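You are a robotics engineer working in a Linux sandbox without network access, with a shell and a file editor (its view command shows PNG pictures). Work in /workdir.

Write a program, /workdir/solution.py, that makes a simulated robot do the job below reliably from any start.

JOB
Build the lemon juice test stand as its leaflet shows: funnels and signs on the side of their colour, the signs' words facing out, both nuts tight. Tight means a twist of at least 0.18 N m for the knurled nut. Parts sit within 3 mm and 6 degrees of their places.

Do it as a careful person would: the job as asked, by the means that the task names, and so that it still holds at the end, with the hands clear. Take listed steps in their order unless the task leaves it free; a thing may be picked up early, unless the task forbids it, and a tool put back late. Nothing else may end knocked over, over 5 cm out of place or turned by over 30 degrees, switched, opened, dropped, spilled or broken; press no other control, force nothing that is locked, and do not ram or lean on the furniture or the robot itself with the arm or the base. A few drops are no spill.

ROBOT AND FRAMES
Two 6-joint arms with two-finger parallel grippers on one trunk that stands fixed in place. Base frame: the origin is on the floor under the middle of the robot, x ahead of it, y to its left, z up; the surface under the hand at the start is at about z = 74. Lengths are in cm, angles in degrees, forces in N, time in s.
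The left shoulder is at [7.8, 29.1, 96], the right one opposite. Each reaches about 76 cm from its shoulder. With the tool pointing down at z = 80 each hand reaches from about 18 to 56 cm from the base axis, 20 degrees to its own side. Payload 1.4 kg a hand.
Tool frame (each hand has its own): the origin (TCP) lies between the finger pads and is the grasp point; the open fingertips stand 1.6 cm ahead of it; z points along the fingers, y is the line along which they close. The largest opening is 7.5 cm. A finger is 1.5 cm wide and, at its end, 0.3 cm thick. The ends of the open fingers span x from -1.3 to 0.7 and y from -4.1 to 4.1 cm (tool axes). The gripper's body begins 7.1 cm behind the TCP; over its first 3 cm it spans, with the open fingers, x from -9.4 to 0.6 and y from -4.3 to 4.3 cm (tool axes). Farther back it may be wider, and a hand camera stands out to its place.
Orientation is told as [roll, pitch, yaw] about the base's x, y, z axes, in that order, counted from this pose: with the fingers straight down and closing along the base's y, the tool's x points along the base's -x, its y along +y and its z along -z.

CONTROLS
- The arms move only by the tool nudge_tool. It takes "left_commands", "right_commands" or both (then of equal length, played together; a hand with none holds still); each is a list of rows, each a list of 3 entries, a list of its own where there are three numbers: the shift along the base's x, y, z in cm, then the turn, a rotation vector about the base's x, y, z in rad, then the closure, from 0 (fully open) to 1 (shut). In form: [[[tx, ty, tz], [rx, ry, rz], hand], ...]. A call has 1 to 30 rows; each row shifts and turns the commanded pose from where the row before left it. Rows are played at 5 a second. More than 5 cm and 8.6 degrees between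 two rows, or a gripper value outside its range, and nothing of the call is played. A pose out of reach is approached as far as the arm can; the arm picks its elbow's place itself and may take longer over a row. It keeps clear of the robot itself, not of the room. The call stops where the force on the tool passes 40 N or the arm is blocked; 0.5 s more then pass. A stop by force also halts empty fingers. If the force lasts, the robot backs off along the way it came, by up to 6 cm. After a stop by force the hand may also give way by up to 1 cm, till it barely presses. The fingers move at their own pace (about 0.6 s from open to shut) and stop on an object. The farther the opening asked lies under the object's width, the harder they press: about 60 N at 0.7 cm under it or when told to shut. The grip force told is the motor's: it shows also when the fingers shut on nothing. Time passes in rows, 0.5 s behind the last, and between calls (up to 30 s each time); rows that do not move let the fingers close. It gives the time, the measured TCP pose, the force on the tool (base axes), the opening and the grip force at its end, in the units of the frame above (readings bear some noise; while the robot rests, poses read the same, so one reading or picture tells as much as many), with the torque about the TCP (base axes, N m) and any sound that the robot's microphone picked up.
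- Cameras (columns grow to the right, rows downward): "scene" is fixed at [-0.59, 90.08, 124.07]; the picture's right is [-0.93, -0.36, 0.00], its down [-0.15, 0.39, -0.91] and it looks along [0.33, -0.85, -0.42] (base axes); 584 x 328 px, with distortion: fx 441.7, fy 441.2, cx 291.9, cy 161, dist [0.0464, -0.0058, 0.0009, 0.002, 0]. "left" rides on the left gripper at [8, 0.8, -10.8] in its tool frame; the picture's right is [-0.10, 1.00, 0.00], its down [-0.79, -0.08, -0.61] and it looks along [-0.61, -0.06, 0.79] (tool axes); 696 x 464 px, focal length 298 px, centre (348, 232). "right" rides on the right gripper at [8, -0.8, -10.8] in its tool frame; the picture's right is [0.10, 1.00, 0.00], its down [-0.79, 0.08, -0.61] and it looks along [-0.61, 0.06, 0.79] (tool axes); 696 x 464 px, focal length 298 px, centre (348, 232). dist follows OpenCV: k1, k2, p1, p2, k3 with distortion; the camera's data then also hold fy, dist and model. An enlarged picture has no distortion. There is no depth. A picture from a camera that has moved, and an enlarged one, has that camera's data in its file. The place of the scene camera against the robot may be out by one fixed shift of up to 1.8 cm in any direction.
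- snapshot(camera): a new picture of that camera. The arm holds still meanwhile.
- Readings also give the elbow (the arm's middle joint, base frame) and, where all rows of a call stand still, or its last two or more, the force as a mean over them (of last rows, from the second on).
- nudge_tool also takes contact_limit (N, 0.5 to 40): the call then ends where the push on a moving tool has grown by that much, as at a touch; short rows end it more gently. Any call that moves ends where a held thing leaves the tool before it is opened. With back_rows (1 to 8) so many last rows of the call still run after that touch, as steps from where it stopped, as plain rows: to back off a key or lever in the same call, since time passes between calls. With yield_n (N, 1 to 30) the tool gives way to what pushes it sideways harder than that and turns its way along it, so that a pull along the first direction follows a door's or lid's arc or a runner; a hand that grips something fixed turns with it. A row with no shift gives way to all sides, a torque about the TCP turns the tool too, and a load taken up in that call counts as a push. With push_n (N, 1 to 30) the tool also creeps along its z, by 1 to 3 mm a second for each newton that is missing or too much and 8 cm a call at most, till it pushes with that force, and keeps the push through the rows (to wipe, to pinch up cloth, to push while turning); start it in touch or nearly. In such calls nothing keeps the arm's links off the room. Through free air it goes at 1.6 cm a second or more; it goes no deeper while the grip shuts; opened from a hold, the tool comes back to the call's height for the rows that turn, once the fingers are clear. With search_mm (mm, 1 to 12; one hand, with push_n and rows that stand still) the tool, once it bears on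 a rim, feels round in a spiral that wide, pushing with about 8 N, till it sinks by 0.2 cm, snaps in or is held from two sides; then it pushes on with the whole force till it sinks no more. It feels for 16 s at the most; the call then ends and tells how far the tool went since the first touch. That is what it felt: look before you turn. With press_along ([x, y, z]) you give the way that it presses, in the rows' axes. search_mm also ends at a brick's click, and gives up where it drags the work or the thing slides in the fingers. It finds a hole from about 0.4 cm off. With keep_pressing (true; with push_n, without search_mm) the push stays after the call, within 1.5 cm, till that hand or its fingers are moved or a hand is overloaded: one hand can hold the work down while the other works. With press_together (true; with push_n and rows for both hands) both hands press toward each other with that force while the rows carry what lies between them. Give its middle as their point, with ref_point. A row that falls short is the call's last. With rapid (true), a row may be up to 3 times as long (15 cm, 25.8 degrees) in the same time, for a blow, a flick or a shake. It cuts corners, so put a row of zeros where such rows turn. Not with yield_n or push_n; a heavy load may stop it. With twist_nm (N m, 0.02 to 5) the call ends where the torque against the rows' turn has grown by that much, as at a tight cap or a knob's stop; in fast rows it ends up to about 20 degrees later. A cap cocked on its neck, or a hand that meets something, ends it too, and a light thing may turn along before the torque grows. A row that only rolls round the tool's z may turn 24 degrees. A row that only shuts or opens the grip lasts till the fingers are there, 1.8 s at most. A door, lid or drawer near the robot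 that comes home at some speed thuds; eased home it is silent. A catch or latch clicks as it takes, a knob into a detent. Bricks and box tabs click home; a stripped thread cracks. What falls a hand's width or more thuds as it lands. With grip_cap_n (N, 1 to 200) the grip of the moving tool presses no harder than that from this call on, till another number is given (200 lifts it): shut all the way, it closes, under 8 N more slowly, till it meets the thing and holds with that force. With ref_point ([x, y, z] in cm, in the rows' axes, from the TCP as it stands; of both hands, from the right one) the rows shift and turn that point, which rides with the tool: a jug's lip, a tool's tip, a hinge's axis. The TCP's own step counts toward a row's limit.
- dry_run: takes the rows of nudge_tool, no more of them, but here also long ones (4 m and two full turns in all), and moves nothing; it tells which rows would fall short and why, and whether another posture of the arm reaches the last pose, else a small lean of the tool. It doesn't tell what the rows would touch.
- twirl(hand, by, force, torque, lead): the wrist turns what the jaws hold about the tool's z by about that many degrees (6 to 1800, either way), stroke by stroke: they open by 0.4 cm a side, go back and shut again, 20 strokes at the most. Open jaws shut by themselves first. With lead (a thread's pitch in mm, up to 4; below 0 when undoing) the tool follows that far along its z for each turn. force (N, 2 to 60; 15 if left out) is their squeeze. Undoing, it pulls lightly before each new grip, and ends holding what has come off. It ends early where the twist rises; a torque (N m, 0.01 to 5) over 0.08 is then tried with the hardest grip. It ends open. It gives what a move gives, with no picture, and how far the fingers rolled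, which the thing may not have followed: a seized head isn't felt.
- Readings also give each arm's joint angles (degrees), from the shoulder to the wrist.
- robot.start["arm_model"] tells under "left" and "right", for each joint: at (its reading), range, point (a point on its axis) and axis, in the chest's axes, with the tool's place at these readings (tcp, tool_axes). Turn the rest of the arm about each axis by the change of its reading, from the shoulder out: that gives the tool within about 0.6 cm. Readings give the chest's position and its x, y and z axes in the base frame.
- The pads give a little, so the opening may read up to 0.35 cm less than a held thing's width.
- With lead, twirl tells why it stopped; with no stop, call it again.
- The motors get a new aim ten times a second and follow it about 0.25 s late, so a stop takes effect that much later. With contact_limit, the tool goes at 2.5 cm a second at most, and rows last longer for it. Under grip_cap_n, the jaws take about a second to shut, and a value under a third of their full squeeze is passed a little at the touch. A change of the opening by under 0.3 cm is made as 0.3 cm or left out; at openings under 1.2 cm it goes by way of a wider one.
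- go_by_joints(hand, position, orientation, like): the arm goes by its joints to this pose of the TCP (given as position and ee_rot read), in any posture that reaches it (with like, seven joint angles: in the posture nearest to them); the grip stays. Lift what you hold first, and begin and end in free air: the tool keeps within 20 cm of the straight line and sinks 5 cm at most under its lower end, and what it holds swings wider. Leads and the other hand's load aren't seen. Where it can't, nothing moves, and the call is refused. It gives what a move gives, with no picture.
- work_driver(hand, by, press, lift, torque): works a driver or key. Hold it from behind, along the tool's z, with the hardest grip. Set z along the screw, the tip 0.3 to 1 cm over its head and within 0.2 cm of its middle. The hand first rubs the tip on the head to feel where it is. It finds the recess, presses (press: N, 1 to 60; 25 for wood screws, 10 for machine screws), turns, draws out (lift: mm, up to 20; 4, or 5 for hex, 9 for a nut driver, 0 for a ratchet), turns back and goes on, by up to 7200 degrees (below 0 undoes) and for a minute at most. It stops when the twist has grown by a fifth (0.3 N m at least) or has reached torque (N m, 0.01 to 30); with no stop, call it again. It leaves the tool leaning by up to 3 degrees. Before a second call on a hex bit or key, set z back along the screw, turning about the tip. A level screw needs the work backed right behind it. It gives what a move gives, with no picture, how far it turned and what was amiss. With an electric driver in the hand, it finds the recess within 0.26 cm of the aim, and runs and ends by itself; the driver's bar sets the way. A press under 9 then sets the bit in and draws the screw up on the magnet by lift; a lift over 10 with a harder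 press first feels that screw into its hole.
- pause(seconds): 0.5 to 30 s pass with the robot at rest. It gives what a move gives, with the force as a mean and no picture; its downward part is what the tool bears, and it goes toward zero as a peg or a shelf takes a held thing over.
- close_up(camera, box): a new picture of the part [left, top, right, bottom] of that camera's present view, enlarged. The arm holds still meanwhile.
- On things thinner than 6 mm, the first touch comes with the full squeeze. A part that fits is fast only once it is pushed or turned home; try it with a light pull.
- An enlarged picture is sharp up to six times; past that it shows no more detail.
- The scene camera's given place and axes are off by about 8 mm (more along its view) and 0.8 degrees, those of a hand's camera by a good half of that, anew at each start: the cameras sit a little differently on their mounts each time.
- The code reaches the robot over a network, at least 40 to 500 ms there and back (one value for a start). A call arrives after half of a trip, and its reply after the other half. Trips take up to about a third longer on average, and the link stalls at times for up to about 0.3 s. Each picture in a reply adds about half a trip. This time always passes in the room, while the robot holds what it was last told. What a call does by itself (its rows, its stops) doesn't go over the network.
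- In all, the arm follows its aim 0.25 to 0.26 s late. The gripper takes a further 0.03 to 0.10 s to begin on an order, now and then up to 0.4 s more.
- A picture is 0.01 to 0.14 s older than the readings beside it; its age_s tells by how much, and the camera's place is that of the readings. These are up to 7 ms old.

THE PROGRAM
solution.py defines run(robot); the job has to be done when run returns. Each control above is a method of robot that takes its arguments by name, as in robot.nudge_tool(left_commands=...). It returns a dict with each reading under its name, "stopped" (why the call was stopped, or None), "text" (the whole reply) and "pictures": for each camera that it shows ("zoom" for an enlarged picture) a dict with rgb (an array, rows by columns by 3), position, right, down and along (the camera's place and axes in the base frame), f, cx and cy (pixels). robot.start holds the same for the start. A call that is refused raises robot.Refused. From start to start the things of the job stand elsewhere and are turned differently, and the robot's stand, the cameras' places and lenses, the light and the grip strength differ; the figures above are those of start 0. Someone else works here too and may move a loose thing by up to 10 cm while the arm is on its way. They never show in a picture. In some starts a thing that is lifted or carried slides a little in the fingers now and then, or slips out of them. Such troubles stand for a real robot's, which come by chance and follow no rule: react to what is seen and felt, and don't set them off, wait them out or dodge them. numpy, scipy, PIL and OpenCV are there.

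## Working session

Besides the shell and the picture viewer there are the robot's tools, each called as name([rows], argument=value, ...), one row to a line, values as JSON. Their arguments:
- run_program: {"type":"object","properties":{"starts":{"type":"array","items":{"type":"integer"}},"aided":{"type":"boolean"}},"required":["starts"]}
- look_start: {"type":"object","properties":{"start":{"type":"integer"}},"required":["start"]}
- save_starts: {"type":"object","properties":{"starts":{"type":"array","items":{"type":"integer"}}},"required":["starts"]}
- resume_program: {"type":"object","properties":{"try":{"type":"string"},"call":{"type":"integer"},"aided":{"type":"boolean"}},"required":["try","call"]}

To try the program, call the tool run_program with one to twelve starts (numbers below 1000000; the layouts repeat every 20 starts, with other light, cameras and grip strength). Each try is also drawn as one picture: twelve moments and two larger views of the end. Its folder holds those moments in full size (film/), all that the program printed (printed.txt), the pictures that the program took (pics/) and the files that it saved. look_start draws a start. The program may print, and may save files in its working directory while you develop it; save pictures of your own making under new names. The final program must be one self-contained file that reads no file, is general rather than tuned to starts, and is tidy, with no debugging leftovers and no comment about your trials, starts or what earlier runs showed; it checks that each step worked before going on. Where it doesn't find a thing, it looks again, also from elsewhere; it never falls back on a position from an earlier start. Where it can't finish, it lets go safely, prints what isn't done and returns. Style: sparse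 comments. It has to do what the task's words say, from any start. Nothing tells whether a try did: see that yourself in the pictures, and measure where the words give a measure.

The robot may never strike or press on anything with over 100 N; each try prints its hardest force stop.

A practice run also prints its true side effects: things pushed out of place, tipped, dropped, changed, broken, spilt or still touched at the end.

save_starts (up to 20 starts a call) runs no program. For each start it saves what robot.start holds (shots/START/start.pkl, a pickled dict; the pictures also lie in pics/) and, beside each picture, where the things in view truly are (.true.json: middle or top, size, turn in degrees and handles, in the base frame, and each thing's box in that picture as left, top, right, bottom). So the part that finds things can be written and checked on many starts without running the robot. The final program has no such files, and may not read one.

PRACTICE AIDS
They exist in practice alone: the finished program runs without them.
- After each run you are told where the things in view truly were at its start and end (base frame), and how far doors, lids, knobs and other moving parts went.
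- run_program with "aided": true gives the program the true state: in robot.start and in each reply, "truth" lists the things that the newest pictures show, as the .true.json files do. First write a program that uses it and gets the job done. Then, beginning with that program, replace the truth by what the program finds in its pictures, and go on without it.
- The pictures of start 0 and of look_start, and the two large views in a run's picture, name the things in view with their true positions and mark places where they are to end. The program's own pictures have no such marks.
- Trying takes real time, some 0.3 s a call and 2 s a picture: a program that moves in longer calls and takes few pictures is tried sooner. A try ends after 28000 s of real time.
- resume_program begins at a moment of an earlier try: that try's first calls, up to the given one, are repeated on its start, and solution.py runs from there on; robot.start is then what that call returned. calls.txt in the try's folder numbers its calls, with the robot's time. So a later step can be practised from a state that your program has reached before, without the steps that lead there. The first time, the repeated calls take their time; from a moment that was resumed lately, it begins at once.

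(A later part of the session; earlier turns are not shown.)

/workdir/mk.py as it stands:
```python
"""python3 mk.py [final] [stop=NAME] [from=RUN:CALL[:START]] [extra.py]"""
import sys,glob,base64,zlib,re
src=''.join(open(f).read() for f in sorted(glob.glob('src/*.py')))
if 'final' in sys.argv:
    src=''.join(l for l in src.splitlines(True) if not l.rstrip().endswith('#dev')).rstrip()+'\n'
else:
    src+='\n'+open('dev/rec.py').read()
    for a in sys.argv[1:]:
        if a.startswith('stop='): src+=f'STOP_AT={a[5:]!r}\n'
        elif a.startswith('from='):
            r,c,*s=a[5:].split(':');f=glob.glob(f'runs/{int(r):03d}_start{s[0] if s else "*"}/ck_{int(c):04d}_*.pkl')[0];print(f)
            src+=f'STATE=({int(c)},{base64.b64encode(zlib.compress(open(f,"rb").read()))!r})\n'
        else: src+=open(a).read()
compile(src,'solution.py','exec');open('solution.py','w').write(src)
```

View /workdir/runs/059_start213/film.png

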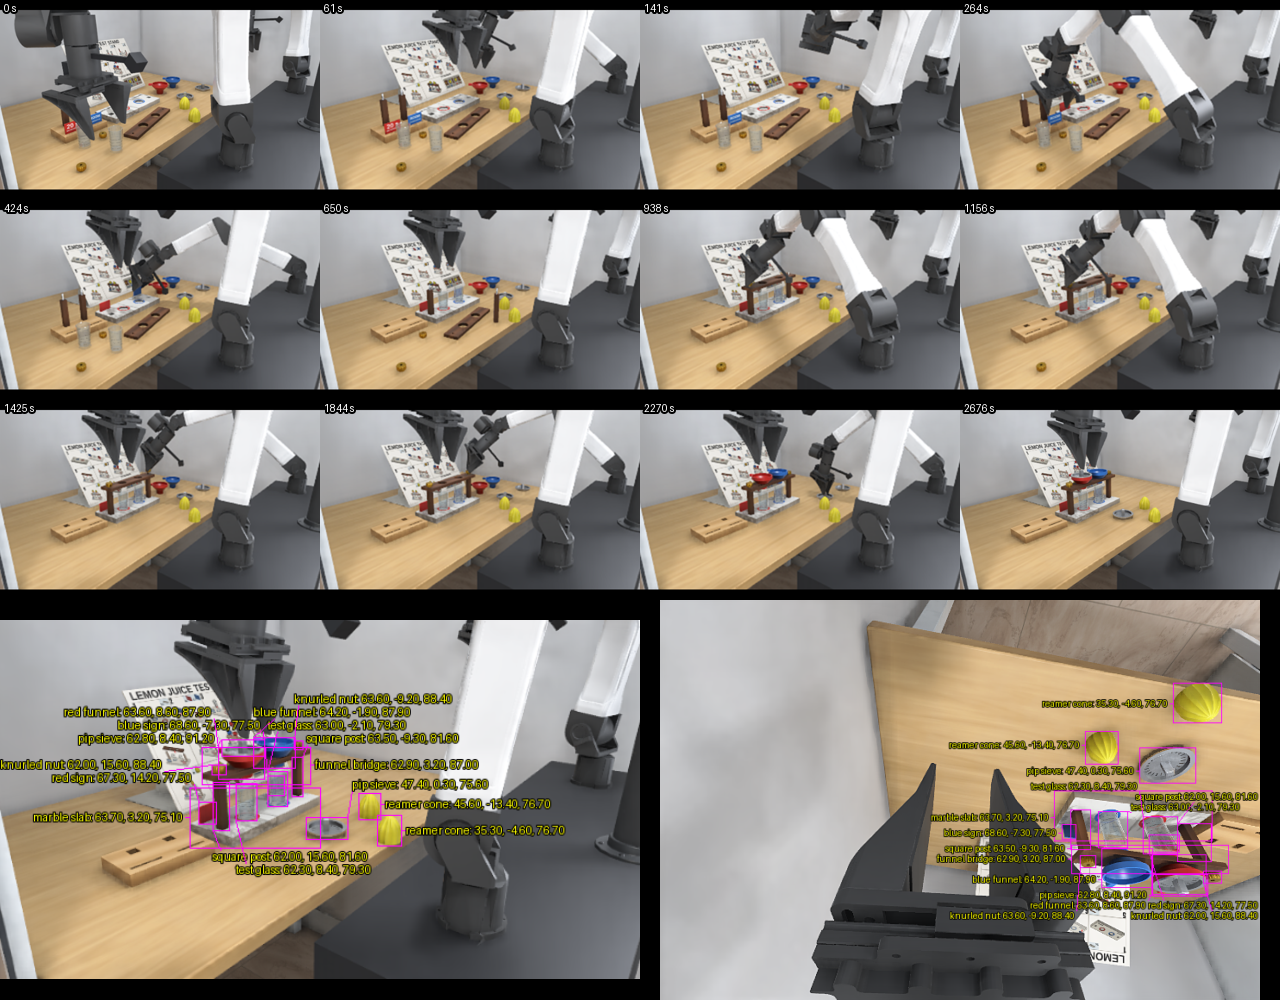

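```bash
cd /workdir && awk '$4!="nudge_tool" && $1>1200 {printf "%s:%s:%s ", $1,$2,substr($4,1,4)}' runs/059_start213/calls.txt; echo; ls runs/059_start213/pics/*.png | sed 's/.*\///' | sort -n | tail -70 | tr '\n' ' '; python3 mk.py
```

```text
1201:2331.4:clos 1208:2340.3:clos 1212:2345.8:clos 1215:2356.4:clos 1217:2359.9:clos 1222:2367.0:clos 1224:2369.8:clos 1226:2377.8:clos 1232:2386.9:clos 1234:2388.9:clos 1240:2397.3:clos 1242:2399.8:clos 1244:2403.3:clos 1250:2412.5:clos 1252:2414.5:clos 1257:2421.6:clos 1259:2424.4:clos 1261:2428.3:clos 1267:2437.6:clos 1269:2439.6:clos 1275:2448.1:clos 1277:2450.6:clos 1279:2453.9:clos 1285:2463.0:clos 1287:2465.0:clos 1292:2472.1:clos 1294:2474.8:clos 1296:2478.8:clos 1302:2487.7:clos 1304:2489.7:clos 1309:2496.9:clos 1311:2499.4:clos 1313:2503.1:clos 1319:2512.0:clos 1321:2514.1:clos 1326:2521.2:clos 1328:2523.9:clos 1330:2531.1:clos 1336:2540.6:clos 1338:2542.6:clos 1344:2551.5:clos 1346:2554.1:clos 1348:2560.9:clos 1354:2570.4:clos 1356:2572.4:clos 1362:2581.4:clos 1364:2584.0:clos 1366:2587.5:clos 1372:2596.4:clos 1374:2598.4:clos 1379:2605.5:clos 1381:2608.1:clos 1383:2611.4:clos 1389:2620.6:clos 1391:2622.6:clos 1397:2631.2:clos 1399:2633.8:clos 1401:2637.4:clos 1407:2646.3:clos 1409:2648.3:clos 1415:2656.8:clos 1417:2659.3:clos 1419:2661.3:clos 1425:2670.2:clos 
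1241_zoom.png 1247_zoom.png 1250_zoom.png 1255_zoom.png 1257_zoom.png 1260_zoom.png 1267_zoom.png 1274_zoom.png 1278_zoom.png 1281_zoom.png 1283_zoom.png 1288_zoom.png 1290_zoom.png 1292_zoom.png 1298_zoom.png 1300_zoom.png 1307_zoom.png 1309_zoom.png 1311_zoom.png 1317_zoom.png 1319_zoom.png 1324_zoom.png 1326_zoom.png 1328_zoom.png 1334_zoom.png 1336_zoom.png 1342_zoom.png 1344_zoom.png 1346_zoom.png 1352_zoom.png 1354_zoom.png 1359_zoom.png 1361_zoom.png 1363_zoom.png 1369_zoom.png 1371_zoom.png 1376_zoom.png 1378_zoom.png 1380_zoom.png 1386_zoom.png 1388_zoom.png 1394_zoom.png 1396_zoom.png 1398_zoom.png 1404_zoom.png 1406_zoom.png 1412_zoom.png 1414_zoom.png 1416_zoom.png 1422_zoom.png 1424_zoom.png 1430_zoom.png 1432_zoom.png 1434_zoom.png 1440_zoom.png 1442_zoom.png 1447_zoom.png 1449_zoom.png 1451_zoom.png 1457_zoom.png 1459_zoom.png 1465_zoom.png 1467_zoom.png 1469_zoom.png 1475_zoom.png 1477_zoom.png 1484_zoom.png 1486_zoom.png 1488_zoom.png 1494_zoom.png 
```

```bash
cd /workdir && cat src/j_hands.py
```

```text
# ---------------------------------------------------------------- taking and placing

GRIP_FORCE = dict(sign=25, glass=14, post=30, bridge=30, nut=25, funnel=30, sieve=25, cone=20)
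# How far a part is inside what takes it.
DEPTH = dict(sign=1.0, glass=0.7, post=1.6, bridge=2.2, nut=0.4, funnel=2.4, sieve=1.0, cone=2.8)
# How far off a part's heading may be thought, where it shows little.
DOUBT = dict(sieve=25, cone=9)
# For each try at a seat: how far to aim beyond it, as the camera looks, and how far to swing the part's ends.
ASIDE = ((0.05, 0), (0.03, 0), (0.15, 0), (0.03, 0), (-0.09, 0), (0.03, 0.1), (0.03, -0.1), (0.25, 0), (-0.19, 0))


def in_the_way(room, *parts):
    held = [s for arm in room.arms if arm.load and arm.load[0] not in parts for s in arm.load[0].solids(arm.tool @ arm.load[1])]
    return room.solids(parts) + held


def fit_resting(room, part, views, sideways=0.3, turning=1.5, guess=None, vertical=0.12):
    shape, guess = part.shape, part.shape.levelled(part.pose if guess is None else guess)
    angles = np.array([0.4, 0.4, turning])
    if lean_of(guess) > 1:
        levers = [norm(np.delete(apply(inv(shape.middle), shape.corners), axis, 1)).max() for axis in (X, Y, Z)]
        angles = np.maximum(np.minimum(np.degrees(sideways / np.array(levers)), 10), [0, 0, turning])
    spread = spread_in(guess @ shape.middle, guess, np.r_[0, 0, 0, angles * [1, 1, shape.period > 0]])
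    spread[:3, :3] = np.diag([sideways, sideways, vertical])
    fit = Fit(shape, guess, spread, views, in_the_way(room, part))
    say('    see', part.name, round(fit.match, 2), round(fit.weakest, 2), fit.count, step_to(guess, fit.pose)) #dev
    return fit


def fit_held(room, arm, views, looseness=1.0):
    """Updates how the part lies in the hand, trying also whether it has slid."""
    part, held = arm.load
    tool, others = arm.tool, in_the_way(room, part)

    def fit_within(*sigmas):
        return Fit(part.shape, tool @ held, spread_in(tool, tool @ held, np.array(sigmas)), views, others)

    fit = fit_within(*looseness * np.array([0.12, 0.04, 0.12, 0.8, 1.5, 0.8]))
    for sigmas in ((0.5, 0.08, 0.6, 1.5, 4.5, 1.5), (0.7, 0.12, 0.9, 3, 14, 3)):
        slid = fit_within(*sigmas)
        if slid.worth > fit.worth + 0.12 * fit.good:
            fit = slid
            fit.slid = True #dev
        if fit.good:
            arm.load = part, inv(tool) @ fit.pose
            break
    say('    held', part.name, round(fit.match, 2), round(fit.weakest, 2), fit.count, step_to(held, inv(tool) @ fit.pose), 'SLID' * hasattr(fit, 'slid')) #dev
    return fit


def look_at_held(room, arm, looseness=1.0):
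    return fit_held(room, arm, [room.look(arm, corners_of(arm.load[0], arm.tool @ arm.load[1]))], looseness)


def close_on(arm, part, grasp, pose):
    held = inv(arm.tool) @ pose
    arm.grip(0, GRIP_FORCE[part.kind])
    say('    width', arm.width) #dev
    if not max(grasp.width - 0.6, 0.4 * grasp.width) < arm.width < grasp.width + 0.4:
        arm.grip(grasp.opening)
        arm.line(arm.tool @ shift(z=-BACK_OFF))
        raise Trouble(f"the fingers missed the {part.name}")
    arm.load, arm.grasp = (part, shift(y=-(held @ grasp.pose)[1, 3]) @ held), grasp


def look_round(room, part, place, closely=False):
    """Pictures of a place from three sides, keeping clear of all that may lie about it."""
    arm = min(room.arms, key=lambda arm: (bool(arm.load), -arm.side * place[Y]))
    column = drum((13, 0), (13, max(corners_of(part)[:, 2].max() - TABLE, 5)))
    views, fixtures = [], room.fixtures
    room.fixtures = fixtures + [(column, standing(*part.pose[:2, 3]))]
    try:
        room.park(arm.mate)
        q = room.viewpoints(arm, place, (24, 50) if closely else (32, 58), 4000, partner=True)
        eyes = (arm.tool_at(q) @ arm.mount)[:, :3, 3]
        sight = place - eyes
        slope = np.degrees(np.arcsin(-sight[:, 2] / norm(sight)))
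        cost = np.abs(slope - 60) + norm(sight) + 60 * ~Eye(shift(*place)).sees(eyes, room.solids([part]))
        for bearing in np.array([-45, 0, 45]) * arm.side:
            turned_off = np.abs(np.degrees(np.arctan2(sight[:, 1], sight[:, 0])) - bearing)
            for k in np.argsort(cost + turned_off)[:3]:
                with contextlib.suppress(Trouble):
                    room.travel(arm, q[k])
                    size = norm(part.shape.body - part.shape.middle[:3, 3]).max() + 2.5
                    views.append(room.look(arm, place + size * np.vstack([np.eye(3), -np.eye(3)]) if closely else None))
                    break
            cost = cost + 40 * (norm(eyes - eyes[k]) < 8) if len(q) else cost
    finally:
        room.fixtures = fixtures
    return views


def likeliest(room, part, views, guesses):
    """The best score, for colour, edges and firm rest, that the part gets at a guess or anywhere else, and the pose."""
    shape, votes = part.shape, colour_votes(room, part, views)

    def rated(guess, least_colour=-1.0):
        fit = fit_resting(room, part, views, 0.4, DOUBT.get(part.kind, 2), guess, 0.3)
        colour, skin = max(votes(apply(fit.pose, shape.body)).mean(), least_colour), apply(fit.pose, shape.skin)
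        low = skin[:, 2].min() - TABLE
        afloat = max(-low, min(low, *(solid.gap(T, skin, 3).min() for solid, T in room.solids([part]))))
        on_its_peg = part.kind == "sieve" and lean_of(fit.pose) > 165
        unsteady = 1 if on_its_peg else np.clip(afloat - 0.35, 0, 1)
        score = 0.5 * colour + fit.worth * min(1, fit.count / 60) - 0.3 * unsteady
        say('      like', round(colour, 2), round(afloat, 2), round(score, 2), (fit.pose @ shape.middle)[:3, 3], round(lean_of(fit.pose))) #dev
        return score, shape.levelled(fit.pose)

    found = [rated(T, 0.3) for T in guesses]
    for count, rests in ((3, [standing(0, 0)]), (12, [laid_down(shape, T) for T in any_attitudes(100)]), (8, None)):
        found += [rated(T) for T in tumbled(votes, shape, room.table, count, rests)]
    for _ in range(2):
        pose = max(found, key=lambda option: option[0])[1]
        variants = [pose, overturned(shape, pose), laid_down(shape, pose), laid_down(shape, overturned(shape, pose))]
        found += [rated(spun(votes, shape, T) if part.kind == "funnel" else T) for T in variants]
    return max(found, key=lambda option: option[0] + 0.05 * (lean_of(option[1]) < 1))


def find_again(room, part, *guesses):
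    """Seeks a part, however it may lie: round its last place, then all over the table. Gives the wide views of it."""
    front, _, right, left = room.table
    last, guesses = np.r_[(part.pose @ part.shape.middle)[:2, 3], TABLE + 3], [part.pose, *guesses]
    elsewhere, found = grid((front + 12, front + 40), np.linspace(right + 20, left - 20, 3), [TABLE + 3]), []
    for place in [last, *sorted(elsewhere, key=lambda place: norm(place - last))]:
        views = look_round(room, part, place)
        score, pose = likeliest(room, part, views, guesses) if views else (0, None)
        if score > 0.6:
            close = look_round(room, part, (pose @ part.shape.middle)[:3, 3], closely=True) or views
            score, pose = likeliest(room, part, close, [pose])
            found.append((score, pose, views, close))
            say('    found again', part.name, round(score, 2), (pose @ part.shape.middle)[:3, 3], round(lean_of(pose))); truth(part.kind) #dev
            if score > 0.95:
                break
    score, pose, views, close = max(found, key=lambda option: option[0], default=(0, None, None, None))
    if score < 0.75:
        raise Lost(f"the {part.name} is not to be found")
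    if norm(step_to(part.pose, pose)) > 10 or lean_of(pose) > 6:
        part.keyed = part.kind not in ("sign", "cone")
    if part.kind == "sign" and not part.keyed:
        pose, part.keyed = read_sign(room, max(close, key=lambda view: abs(apply(inv(pose), view.eye)[Y])), pose)
    part.pose = part.shape.levelled(overturned(part.shape, pose) if part.kind == "bridge" and lean_of(pose) > 90 else pose)
    return views


def pick(room, arm, part, grasp):
    """Takes the part and lifts it, unless a closer look calls for another plan."""
    room.park(arm.mate)
    arm.opening = grasp.opening
    room.travel(arm, arm.joints(part.pose @ grasp.pose @ shift(z=-BACK_OFF)))
    view = room.look(arm, np.vstack([corners_of(part, shift(d, d) @ part.pose) for d in (-0.7, 0.7)]))
    fit = fit_resting(room, part, [view], 0.4, 3 if part.keyed and part.kind == "cone" else DOUBT.get(part.kind, 3))
    if not fit.good:
        raise Astray(f"the {part.name} is not where it was")
    pose = fit.pose
    if part.kind == "sign":
        pose, read = read_sign(room, view, pose)
        part.keyed |= read
    change = step_to(part.pose, pose)
    part.pose = part.shape.levelled(pose)
    if norm(change[3:]) > (6 if lean_of(part.pose) < 1 else 15) or norm(change[:3]) > 1.2:
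        return
    tool = part.pose @ grasp.pose
    arm.follow(np.vstack([arm.straight(A, B) for A, B in ((arm.tool, tool @ shift(z=-3)), (tool @ shift(z=-3), tool))]), 1.0)
    say('    came', step_to(arm.tool, tool)) #dev
    arm.settle(tool)
    if np.ptp(corners_of(part)[:, 2]) < 0.9:
        arm.sink(arm.tool[2, 3] - tool[2, 3] + 0.4, np.eye(4))
        say('    touched', step_to(arm.tool, tool)) #dev
    close_on(arm, part, grasp, part.pose)
    look_at_held(room, arm)
    arm.line(shift(z=lift_for(part)) @ arm.tool)
    look_at_held(room, arm, 0.6)


def hand_over(room, part, taker, grasp, pose):
    giver = taker.mate
    room.park(taker)
    room.travel(giver, giver.joints(pose @ inv(giver.load[1])))
    look_at_held(room, giver, 0.7)
    pose, taker.opening = giver.tool @ giver.load[1], grasp.opening
    room.travel(taker, taker.joints(pose @ grasp.pose @ shift(z=-STAND_OFF)))
    try:
        for back, doubt in ((3.5, 0.5), (1.5, 0.15), (0, 0.1)):
            view = room.look(taker, np.vstack([corners_of(part, shift(d, d, d) @ pose) for d in (-doubt, doubt)]))
            view.hands = hand_solids(taker.tool, taker.width) + hand_solids(pose @ inv(giver.load[1]), giver.width)
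            fit = Fit(part.shape, pose, doubt * np.array([1, 1, 1, 4, 4, 4]), [view])
            say('    offered', round(fit.match, 2), round(fit.weakest, 2), fit.count, step_to(pose, fit.pose)) #dev
            if fit.match < 0.47 and back > 1:
                raise Trouble(f"the {part.name} can't be made out in the other hand")
            pose = fit.pose if fit.match > 0.47 else pose
            taker.line(pose @ grasp.pose @ shift(z=-back), 0.8)
            say('    came', step_to(taker.tool, pose @ grasp.pose @ shift(z=-back))) #dev
        close_on(taker, part, grasp, pose)
    except Trouble:
        taker.line(pose @ grasp.pose @ shift(z=-STAND_OFF))
        raise
    giver.load = None
    giver.grip(giver.grasp.opening)
    giver.line(giver.tool @ shift(z=-STAND_OFF))
    look_at_held(room, taker, 1.5)


def show_to_mate(room, arm):
    """Shows the other hand what the part's outline leaves open: a cone's square socket, or a sign's words."""
    (part, held), viewer = arm.load, arm.mate
    found = meeting(room, part, arm, Grasp(inv(held), arm.grasp.opening, arm.grasp.width), PEEKS[part.kind])
    if not found:
        raise Trouble(f"the {part.name} can't be brought into view")
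    pose, peek = found
    part.setbacks += [(arm, pose @ inv(held)), (viewer, pose @ peek.pose)]
    room.park(viewer)
    room.travel(arm, arm.joints(pose @ inv(held)))
    look_at_held(room, arm, 0.7)
    pose = arm.tool @ arm.load[1]
    room.travel(viewer, viewer.joints(pose @ peek.pose))
    view = room.look(viewer, np.vstack([corners_of(part, shift(d, d, d) @ pose) for d in (-1, 1)]))
    pose = Fit(part.shape, pose, [0.6, 0.6, 0.6, 2, 2, 2], [view]).pose
    if part.kind == "sign":
        proper, part.keyed = read_sign(room, view, pose)
    else:
        options = pose @ turn(Z, [0, 30, 60])
        matches = [Fit(SHAPES["socket"], T, [0.04] * 3 + [1.5] * 3, [view], search=False).match for T in options]
        say('    socket', np.array(matches)) #dev
        proper, part.keyed = options[np.argmax(matches)], max(matches) > sorted(matches)[1] + 0.2
    arm.load = part, arm.load[1] @ inv(pose) @ proper


def let_go(room, arm, goal):
    (part, held), height = arm.load, arm.tool[2, 3]
    arm.relax()
    if arm.tool[2, 3] > height + 0.3:
        arm.sink(arm.tool[2, 3] - height - 0.1, held)
    part.pose, arm.load = upright(arm.tool @ held), None
    arm.grip(arm.grasp.opening)
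    arm.line(arm.tool @ shift(z=-BACK_OFF))
    settled = shift(z=goal[2, 3] - part.pose[2, 3]) @ part.pose
    view = room.look(arm, np.vstack([corners_of(part), corners_of(part, settled)]))
    fit = max((fit_resting(room, part, [view], guess=T) for T in (settled, part.pose)), key=lambda fit: fit.worth)
    if not fit.good:
        raise Astray(f"the {part.name} has not stayed where it was put")
    part.pose = read_sign(room, view, fit.pose)[0] if part.kind == "sign" else fit.pose


def fit_support(room, support, views, shape=None, apart=(), looseness=1.0):
    guess = upright(support.pose) if looseness >= 1 else support.pose
    fit = Fit(shape or support.shape, guess, np.array([0.25, 0.25, 0.2, 0.6, 0.6, 0.7]) * looseness, views,
              in_the_way(room, support, *apart))
    say('    base', support.name, round(fit.match, 2), round(fit.weakest, 2), fit.count, step_to(support.pose, fit.pose)) #dev
    if fit.good:
        support.pose = fit.pose
    return fit


def aim(room, arm, seat, yaw, looseness=0.3):
    """Looks at the held part and its seat together; gives the pose that the part is to have."""
    part, held = arm.load
    if part.kind == "bridge":
        posts = [seat.below("post", s) for s in (-1, 1)]
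        views = [room.look(arm)] + [room.look(arm, apply(post.pose, ring(3, POST_TOP))) for post in posts]
        fit_held(room, arm, views, looseness)
        fit = fit_support(room, seat.support, views, SHAPES["frame"], posts, max(looseness, 0.4))
    else:
        views = [room.look(arm)] if seat.support.kind in ("slab", "bridge") else []
        views.append(room.look(arm, np.vstack([corners_of(part, arm.tool @ held), corners_of(part, seat.pose())])))
        fit_held(room, arm, views[-1:], looseness)
        fit = fit_support(room, seat.support, views, looseness=max(looseness, 0.4))
    if looseness > 1 and not fit.good:
        raise Amiss(f"the {seat.support.name} can't be made out")
    return seat.pose() @ turn(Z, yaw)


def insert(room, arm, seat, goal):
    """Lowers the held part into its seat; after a miss it aims anew, and later a little aside."""
    part = arm.load[0]
    depth, yaw = DEPTH[part.kind], yaw_of(inv(seat.pose()) @ goal)
    radius, entered = part.shape.radius if part.shape.period else 0.1, min(0.4, depth / 2)
    clear = 0.3 if part.kind == "bridge" else 0.1

    def tool_for(height):
        return shift(z=height) @ goal @ inv(arm.load[1])

    def height():
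        return (arm.tool @ arm.load[1])[2, 3] - goal[2, 3]

    def askew():
        return step_to(arm.tool @ arm.load[1], goal)[5] * bool(part.shape.period)

    def line_up(target, *limits):
        """Trims the wrist, after lifting the part if it would brush its seat on the way."""
        step = arm.steps_to(target, arm.load[1], 0.07, radius) * [0, 0, 0, 1, 1, 1]
        above = min(height(), (arm.tool_at(arm.q + step) @ arm.load[1])[2, 3] - goal[2, 3]) - depth
        if above < clear:
            arm.sink(above - clear - 0.15, arm.load[1])
            say('    lifted', round(above, 2), round(height() - depth, 2)) #dev
        arm.trim(target, arm.load[1], *limits, radius=radius)

    def press_home():
        arm.line(moved(arm.tool @ arm.load[1], [0, 0, -height() - 0.2, 0, 0, askew()]) @ inv(arm.load[1]), 0.6, free=False)
        say('    down', step_to(goal, arm.tool @ arm.load[1])) #dev
        if height() > 0.15:
            arm.wiggle(3, arm.load[1])

    room.park(arm.mate)
    room.travel(arm, arm.joints(tool_for(depth + 1.4)))
    beyond = 0.0
    for attempt, (ahead, twist) in enumerate(ASIDE):
        if attempt % 3 == 0:
            arm.line(tool_for(depth + 1.4), 0.6, free=False)
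            goal = aim(room, arm, seat, yaw, 1.5)
        arm.line(tool_for(depth + clear + 0.3), 0.8, free=not attempt)
        say('    came', step_to(goal, arm.tool @ arm.load[1])) #dev
        line_up(shift(z=depth) @ goal, 0.07, 3)
        goal = aim(room, arm, seat, yaw)
        sight = goal[:3, 3] + [0, 0, depth] - (arm.tool @ arm.mount)[:3, 3]
        sight /= norm(sight[:2])
        target = moved(goal, [*(ahead + beyond) * sight[:2], depth - 0.05, 0, 0, np.degrees(twist / max(radius, 2))])
        line_up(target)
        if height() > depth + clear + 0.5:
            arm.sink(height() - depth - clear - 0.2, arm.load[1])
            line_up(target, 0.035, 4)
        arm.sink(height() - depth + 0.6, arm.load[1])
        say('    probe', depth, step_to(goal, arm.tool @ arm.load[1])) #dev
        if height() > depth - entered:
            arm.wiggle(2.5, arm.load[1])
            say('    wiggle', step_to(goal, arm.tool @ arm.load[1])) #dev
        if height() < depth - entered:
            press_home()
        goal = aim(room, arm, seat, yaw)
        say('    seen', step_to(goal, arm.tool @ arm.load[1]), round(beyond, 2)) #dev
        truth(part.kind) #dev
        if height() < (0.8 if part.kind == "post" else min(0.3, depth / 2.5)):
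            if part.kind in ("funnel", "sieve") and abs(askew()) > 2:
                press_home()
            return
        # A part that stands on the rim has a known height, which tells how far along the line of sight it is.
        if abs(height() - depth) < 0.25:
            beyond = float(np.clip(0.8 * (height() - depth) / min(sight[Z], -0.3), -0.25, 0.35))
        arm.line(shift(z=depth + 0.8 - height()) @ arm.tool, 0.5, free=False)
    raise Amiss(f"the {part.name} does not go in")


def set_down(room, arm, pose):
    room.park(arm.mate)
    room.travel(arm, arm.joints(shift(z=2.5) @ pose @ inv(arm.load[1])))
    look_at_held(room, arm, 0.7)
    arm.line(shift(z=0.3) @ pose @ inv(arm.load[1]), 0.7)
    arm.line(shift(z=-0.3) @ pose @ inv(arm.load[1]), 0.5, free=False)
    say('    set', step_to(pose, arm.tool @ arm.load[1])) #dev
    let_go(room, arm, pose)


# ---------------------------------------------------------------- the nuts

PITCH, THREAD, NUT_OPENING, TIGHTENING = 0.1, 0.6, 5.4, 0.35


def widest_sweep(room, seat):
    """The arm, the hold and the headings with which a nut can be turned farthest at a stroke."""
    headings, place, options = np.arange(-140, 141, 10.0), seat.pose()[:3, 3], []
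    for arm, tilt, bend in itertools.product(room.arms, range(0, 50, 7), (41, 48, 55)):
        hold = pinch(0, 0, 0.55, 1.0, 0, tilt)
        able = np.ones(len(headings), bool)
        for height in (3.0, -THREAD):
            q = arm.joints(standing(*place + [0, 0, height], headings) @ hold)
            able &= leeway(q) > 4
        able &= q[:, 2] > bend + 5
        able[able] = room.clearance(arm, q[able], NUT_OPENING, without=[seat.part]) > 1 if able.any() else False
        labels, count = ndimage.label(able)
        for run in (headings[labels == k + 1] for k in range(count)):
            span = min(np.ptp(run), 180)
            options.append((span - 1.5 * tilt + 3 * bend, arm, hold, run.mean() + span / 2, span))
    options = [option for option in options if option[4] >= 30]
    if not options:
        raise NoWay("the nut is out of reach")
    return max(options, key=lambda option: option[0])[1:]


def swing(arm, nut, hold, start, end, speed, press=0.0, **options):
    """Swings the hand round the nut's axis; gives the heading reached and the reply."""
    headings = np.linspace(start, end, int(abs(end - start) / 4) + 2)
    heights = nut.pose[2, 3] + np.minimum(headings - start, 0) * PITCH / 360
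    path = arm.timed(arm.joints(standing(*nut.pose[:2, 3], heights, headings) @ hold)[1:], speed)
    push = np.array([arm.bracing(np.array([0, 0, -press]), np.eye(4), q) for q in path])
    reply = arm.send(arm.with_lead(path) + push, **options)
    return end + wrap(yaw_of(arm.tool @ inv(hold)) - end), reply


def screw_on(room, seat):
    """Runs a nut down its stud stroke by stroke, then tightens it."""
    nut = seat.part
    arm, hold, start, span = widest_sweep(room, seat)

    def gap():
        views = [room.look(arm), room.look(arm, corners_of(nut))]
        fit_support(room, seat.support, views)
        fit = fit_resting(room, nut, views[1:])
        if not fit.good or norm(step_to(seat.pose(), fit.pose)[:2]) > 0.7:
            raise Trouble("the nut is not on its stud")
        nut.pose = upright(fit.pose)
        truth('nut') #dev
        return step_to(seat.pose(), nut.pose)[Z] + THREAD

    def come():
        arm.opening = NUT_OPENING
        room.travel(arm, arm.joints(standing(*nut.pose[:3, 3] + [0, 0, 3], start) @ hold))
        gap()
        arm.line(standing(*nut.pose[:3, 3], start) @ hold)

    def grip(force):
        for _ in range(3):
            tool = standing(*nut.pose[:3, 3], start) @ hold
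            say('   off', step_to(arm.tool, tool), arm.q[2].round()) #dev
            if norm(step_to(arm.tool, tool)[:3]) > 0.3:
                arm.settle(tool)
            arm.grip(0, force)
            if abs(arm.width - 2.4) < 0.3:
                return
            say('   MISSED', arm.width) #dev
            arm.grip(NUT_OPENING)
            arm.line(shift(z=3) @ arm.tool)
            come()
        raise Trouble("the fingers miss the nut")

    def stroke(left):
        """Turns the nut and swings back; tells if it met a stop."""
        force, speed = (28, 3) if left < 0.15 else (15, 5)
        grip(force)
        heading, reply = swing(arm, nut, hold, start, start - span, speed, 1.5 * (left > THREAD - 0.15), twist_nm=0.2)
        torque = reply[arm.name + "_torque"][Z]
        stopped = bool(reply["stopped"]) or torque > np.median(idling) + 0.2
        if not stopped:
            idling.append(torque)
        say('   stroke', round(start - heading), arm.width, reply[arm.name + '_torque']) #dev
        arm.relax()
        arm.grip(NUT_OPENING)
        nut.pose = shift(z=(heading - start) * PITCH / 360) @ nut.pose
        swing(arm, nut, hold, heading, start, 5)
        return stopped

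    def tighten():
        """Turns in short steps till the wrist reads enough more than it did while the nut ran free, and one step on."""
        grip(60)
        heading, torque = start, 0
        while torque < TIGHTENING and heading > start - span + 11:
            _, reply = swing(arm, nut, hold, heading, heading - 6, 1.5)
            heading -= 6
            torque = reply[arm.name + "_torque"][Z] - np.median(idling)
            say('   tighten', start - heading, round(torque, 2), arm.width); truth('nut') #dev
        swing(arm, nut, hold, heading, heading - 6, 1.5)
        arm.relax()
        arm.grip(NUT_OPENING)
        return torque >= TIGHTENING

    idling = [0.1]
    room.park(arm.mate)
    come()
    for count in range(int(360 * 10 / span)):
        if count % 3 == 0:
            # Over many strokes the robot's command drifts from the one kept here.
            arm.reset()
            left = gap()
            say('   gap', left) #dev
        if stroke(left - count % 3 * span * PITCH / 360) and gap() < 0.15:
            if tighten():
                arm.line(shift(z=3) @ arm.tool)
                return
            swing(arm, nut, hold, yaw_of(arm.tool @ inv(hold)), start, 5)
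    raise Trouble("the nut does not get tight")
```

run_program(starts=[213,233,253,273])

```text
start 213: the program ran to its end; ended at 2536 s after 1299 calls; force stops 0; side effects: none; picture: runs/060_start213/film.png
truly, at the start (base frame, cm): marble slab middle [63.7, 3.2, 75.1], turned 94.0 degrees; funnel bridge middle [47.8, 8.5, 74.6], turned -77.0 degrees; square post middle [65.9, 32.9, 81.4], turned -93.0 degrees; test glass middle [42.6, 30.5, 77.8], turned 28.0 degrees; blue sign middle [59.7, 25.2, 77.7], turned -93.0 degrees; blue funnel middle [68.9, -35.6, 76.7], turned 107.0 degrees; pip sieve middle [52.6, -24.9, 75.6], turned -69.0 degrees; reamer cone middle [45.6, -13.4, 76.7], turned -91.0 degrees; square post middle [65.5, 25.7, 81.4], turned -93.0 degrees; test glass middle [52.3, 35.1, 77.8], turned -139.0 degrees; red sign middle [60.1, 34.0, 77.7], turned -93.0 degrees; red funnel middle [67.7, -22.1, 76.7], turned 124.0 degrees; pip sieve middle [52.7, -43.4, 75.6], turned 151.0 degrees; reamer cone middle [35.3, -4.6, 76.7], turned -138.0 degrees; knurled nut middle [52.6, 27.6, 74.8], turned -127.0 degrees; knurled nut middle [42.7, 43.1, 74.8], turned -141.0 degrees
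truly, at the end (base frame, cm): marble slab middle [63.7, 3.2, 75.1], turned 94.0 degrees; funnel bridge middle [62.8, 3.2, 87.0], turned -87.0 degrees; square post middle [63.5, -9.3, 81.6], turned -179.0 degrees; test glass middle [63.0, -2.0, 79.3], turned 2.0 degrees; blue sign middle [68.6, -7.2, 77.5], turned 94.0 degrees; blue funnel middle [64.1, -2.1, 87.9], turned 93.0 degrees; pip sieve middle [62.6, 8.4, 91.2], turned 3.0 degrees; reamer cone middle [62.6, 8.3, 92.7], turned 3.0 degrees; square post middle [61.9, 15.6, 81.6], turned -88.0 degrees; test glass middle [62.4, 8.3, 79.3], turned -165.0 degrees; red sign middle [67.3, 14.3, 77.5], turned 94.0 degrees; red funnel middle [63.5, 8.4, 87.9], turned 93.0 degrees; pip sieve middle [63.2, -2.2, 91.2], turned -177.0 degrees; reamer cone middle [63.2, -2.2, 92.7], turned -177.0 degrees; knurled nut middle [61.9, 15.6, 88.4], turned -170.0 degrees; knurled nut middle [63.5, -9.3, 88.4], turned 110.0 degrees
The stand is built.

start 233: the program ran to its end; ended at 3036 s after 1480 calls; force stops 0; side effects: none; picture: runs/060_start233/film.png
truly, at the start (base frame, cm): marble slab middle [63.7, 3.2, 75.1], turned 94.0 degrees; funnel bridge middle [47.8, 8.5, 74.6], turned -77.0 degrees; square post middle [65.9, 32.9, 81.4], turned -93.0 degrees; test glass middle [42.6, 30.6, 77.8], turned 28.0 degrees; blue sign middle [59.7, 25.2, 77.7], turned -93.0 degrees; blue funnel middle [68.9, -35.6, 76.7], turned 107.0 degrees; pip sieve middle [52.6, -24.9, 75.6], turned -69.0 degrees; reamer cone middle [45.6, -13.4, 76.7], turned -91.0 degrees; square post middle [65.5, 25.7, 81.4], turned -93.0 degrees; test glass middle [52.3, 35.1, 77.8], turned -139.0 degrees; red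 sign middle [60.1, 34.0, 77.7], turned -93.0 degrees; red funnel middle [67.7, -22.1, 76.7], turned 124.0 degrees; pip sieve middle [52.7, -43.4, 75.6], turned 151.0 degrees; reamer cone middle [35.3, -4.6, 76.7], turned -138.0 degrees; knurled nut middle [52.6, 27.6, 74.8], turned -127.0 degrees; knurled nut middle [42.7, 43.1, 74.8], turned -141.0 degrees
truly, at the end (base frame, cm): marble slab middle [63.7, 3.3, 75.1], turned 94.0 degrees; funnel bridge middle [62.7, 3.3, 87.0], turned -87.0 degrees; square post middle [63.5, -9.3, 81.6], turned -177.0 degrees; test glass middle [63.0, -2.0, 79.3], turned 3.0 degrees; blue sign middle [68.6, -7.3, 77.5], turned 93.0 degrees; blue funnel middle [64.0, -1.8, 87.9], turned 97.0 degrees; pip sieve middle [62.4, 8.5, 91.2], turned 3.0 degrees; reamer cone middle [62.5, 8.5, 92.7], turned 3.0 degrees; square post middle [61.9, 15.7, 81.6], turned -89.0 degrees; test glass middle [62.3, 8.4, 79.3], turned -164.0 degrees; red sign middle [67.2, 14.3, 77.5], turned 94.0 degrees; red funnel middle [63.3, 8.5, 87.9], turned 91.0 degrees; pip sieve middle [63.2, -2.0, 91.2], turned -176.0 degrees; reamer cone middle [63.3, -1.9, 92.7], turned -176.0 degrees; knurled nut middle [61.9, 15.7, 88.4], turned -173.0 degrees; knurled nut middle [63.5, -9.3, 88.4], turned 110.0 degrees
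The stand is built.

start 253: the program ran to its end; ended at 3149 s after 1416 calls; force stops 0; side effects: none; picture: runs/060_start253/film.png
truly, at the start (base frame, cm): marble slab middle [63.7, 3.2, 75.1], turned 94.0 degrees; funnel bridge middle [47.8, 8.5, 74.6], turned -77.0 degrees; square post middle [65.9, 32.9, 81.4], turned -93.0 degrees; test glass middle [42.6, 30.5, 77.8], turned 28.0 degrees; blue sign middle [59.7, 25.2, 77.7], turned -93.0 degrees; blue funnel middle [68.9, -35.6, 76.7], turned 107.0 degrees; pip sieve middle [52.6, -24.9, 75.6], turned -69.0 degrees; reamer cone middle [45.6, -13.4, 76.7], turned -91.0 degrees; square post middle [65.5, 25.7, 81.4], turned -93.0 degrees; test glass middle [52.3, 35.1, 77.8], turned -139.0 degrees; red sign middle [60.1, 34.0, 77.7], turned -93.0 degrees; red funnel middle [67.7, -22.1, 76.7], turned 124.0 degrees; pip sieve middle [52.7, -43.4, 75.6], turned 151.0 degrees; reamer cone middle [35.3, -4.6, 76.7], turned -138.0 degrees; knurled nut middle [52.6, 27.6, 74.8], turned -127.0 degrees; knurled nut middle [42.7, 43.1, 74.8], turned -141.0 degrees
truly, at the end (base frame, cm): marble slab middle [63.7, 3.2, 75.1], turned 94.0 degrees; funnel bridge middle [62.8, 3.2, 87.0], turned -87.0 degrees; square post middle [63.5, -9.3, 81.6], turned -178.0 degrees; test glass middle [63.0, -2.0, 79.3], turned 1.0 degrees; blue sign middle [68.6, -7.2, 77.5], turned 94.0 degrees; blue funnel middle [64.0, -2.0, 87.9], turned 94.0 degrees; pip sieve middle [62.7, 8.5, 91.2], turned 3.0 degrees; reamer cone middle [62.7, 8.5, 92.7], turned 2.0 degrees; square post middle [61.9, 15.6, 81.6], turned -88.0 degrees; test glass middle [62.4, 8.4, 79.3], turned -165.0 degrees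; red sign middle [67.3, 14.3, 77.5], turned 93.0 degrees; red funnel middle [63.5, 8.6, 87.9], turned 94.0 degrees; pip sieve middle [63.1, -2.1, 91.2], turned -176.0 degrees; reamer cone middle [63.1, -2.1, 92.7], turned -176.0 degrees; knurled nut middle [61.9, 15.6, 88.4], turned -168.0 degrees; knurled nut middle [63.5, -9.2, 88.4], turned 123.0 degrees
The stand is built.

start 273: the program ran to its end; ended at 2401 s after 1264 calls; force stops 0; side effects: none; picture: runs/060_start273/film.png
truly, at the start (base frame, cm): marble slab middle [63.7, 3.2, 75.1], turned 94.0 degrees; funnel bridge middle [47.8, 8.5, 74.6], turned -77.0 degrees; square post middle [65.9, 32.9, 81.4], turned -93.0 degrees; test glass middle [42.6, 30.6, 77.8], turned 28.0 degrees; blue sign middle [59.7, 25.2, 77.7], turned -93.0 degrees; blue funnel middle [68.9, -35.6, 76.7], turned 107.0 degrees; pip sieve middle [52.6, -24.9, 75.6], turned -69.0 degrees; reamer cone middle [45.6, -13.4, 76.7], turned -91.0 degrees; square post middle [65.5, 25.7, 81.4], turned -93.0 degrees; test glass middle [52.3, 35.1, 77.8], turned -139.0 degrees; red sign middle [60.1, 34.0, 77.7], turned -93.0 degrees; red funnel middle [67.7, -22.1, 76.7], turned 124.0 degrees; pip sieve middle [52.7, -43.4, 75.6], turned 151.0 degrees; reamer cone middle [35.3, -4.6, 76.7], turned -138.0 degrees; knurled nut middle [52.6, 27.6, 74.8], turned -127.0 degrees; knurled nut middle [42.7, 43.1, 74.8], turned -141.0 degrees
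truly, at the end (base frame, cm): marble slab middle [63.7, 3.3, 75.1], turned 94.0 degrees; funnel bridge middle [62.8, 3.2, 87.0], turned -86.0 degrees; square post middle [63.5, -9.2, 81.6], turned -178.0 degrees; test glass middle [63.0, -1.9, 79.3], turned 1.0 degrees; blue sign middle [68.3, -7.4, 77.5], turned 94.0 degrees; blue funnel middle [63.9, -2.0, 87.9], turned 93.0 degrees; pip sieve middle [62.4, 8.5, 91.2], turned 4.0 degrees; reamer cone middle [62.3, 8.5, 92.7], turned 4.0 degrees; square post middle [61.9, 15.6, 81.6], turned -88.0 degrees; test glass middle [62.5, 8.3, 79.3], turned -165.0 degrees; red sign middle [67.2, 14.4, 77.5], turned 93.0 degrees; red funnel middle [63.3, 8.5, 87.9], turned 95.0 degrees; pip sieve middle [62.9, -2.1, 91.2], turned -176.0 degrees; reamer cone middle [62.9, -2.1, 92.7], turned -176.0 degrees; knurled nut middle [61.9, 15.6, 88.4], turned -174.0 degrees; knurled nut middle [63.4, -9.2, 88.4], turned 117.0 degrees
The stand is built.
```

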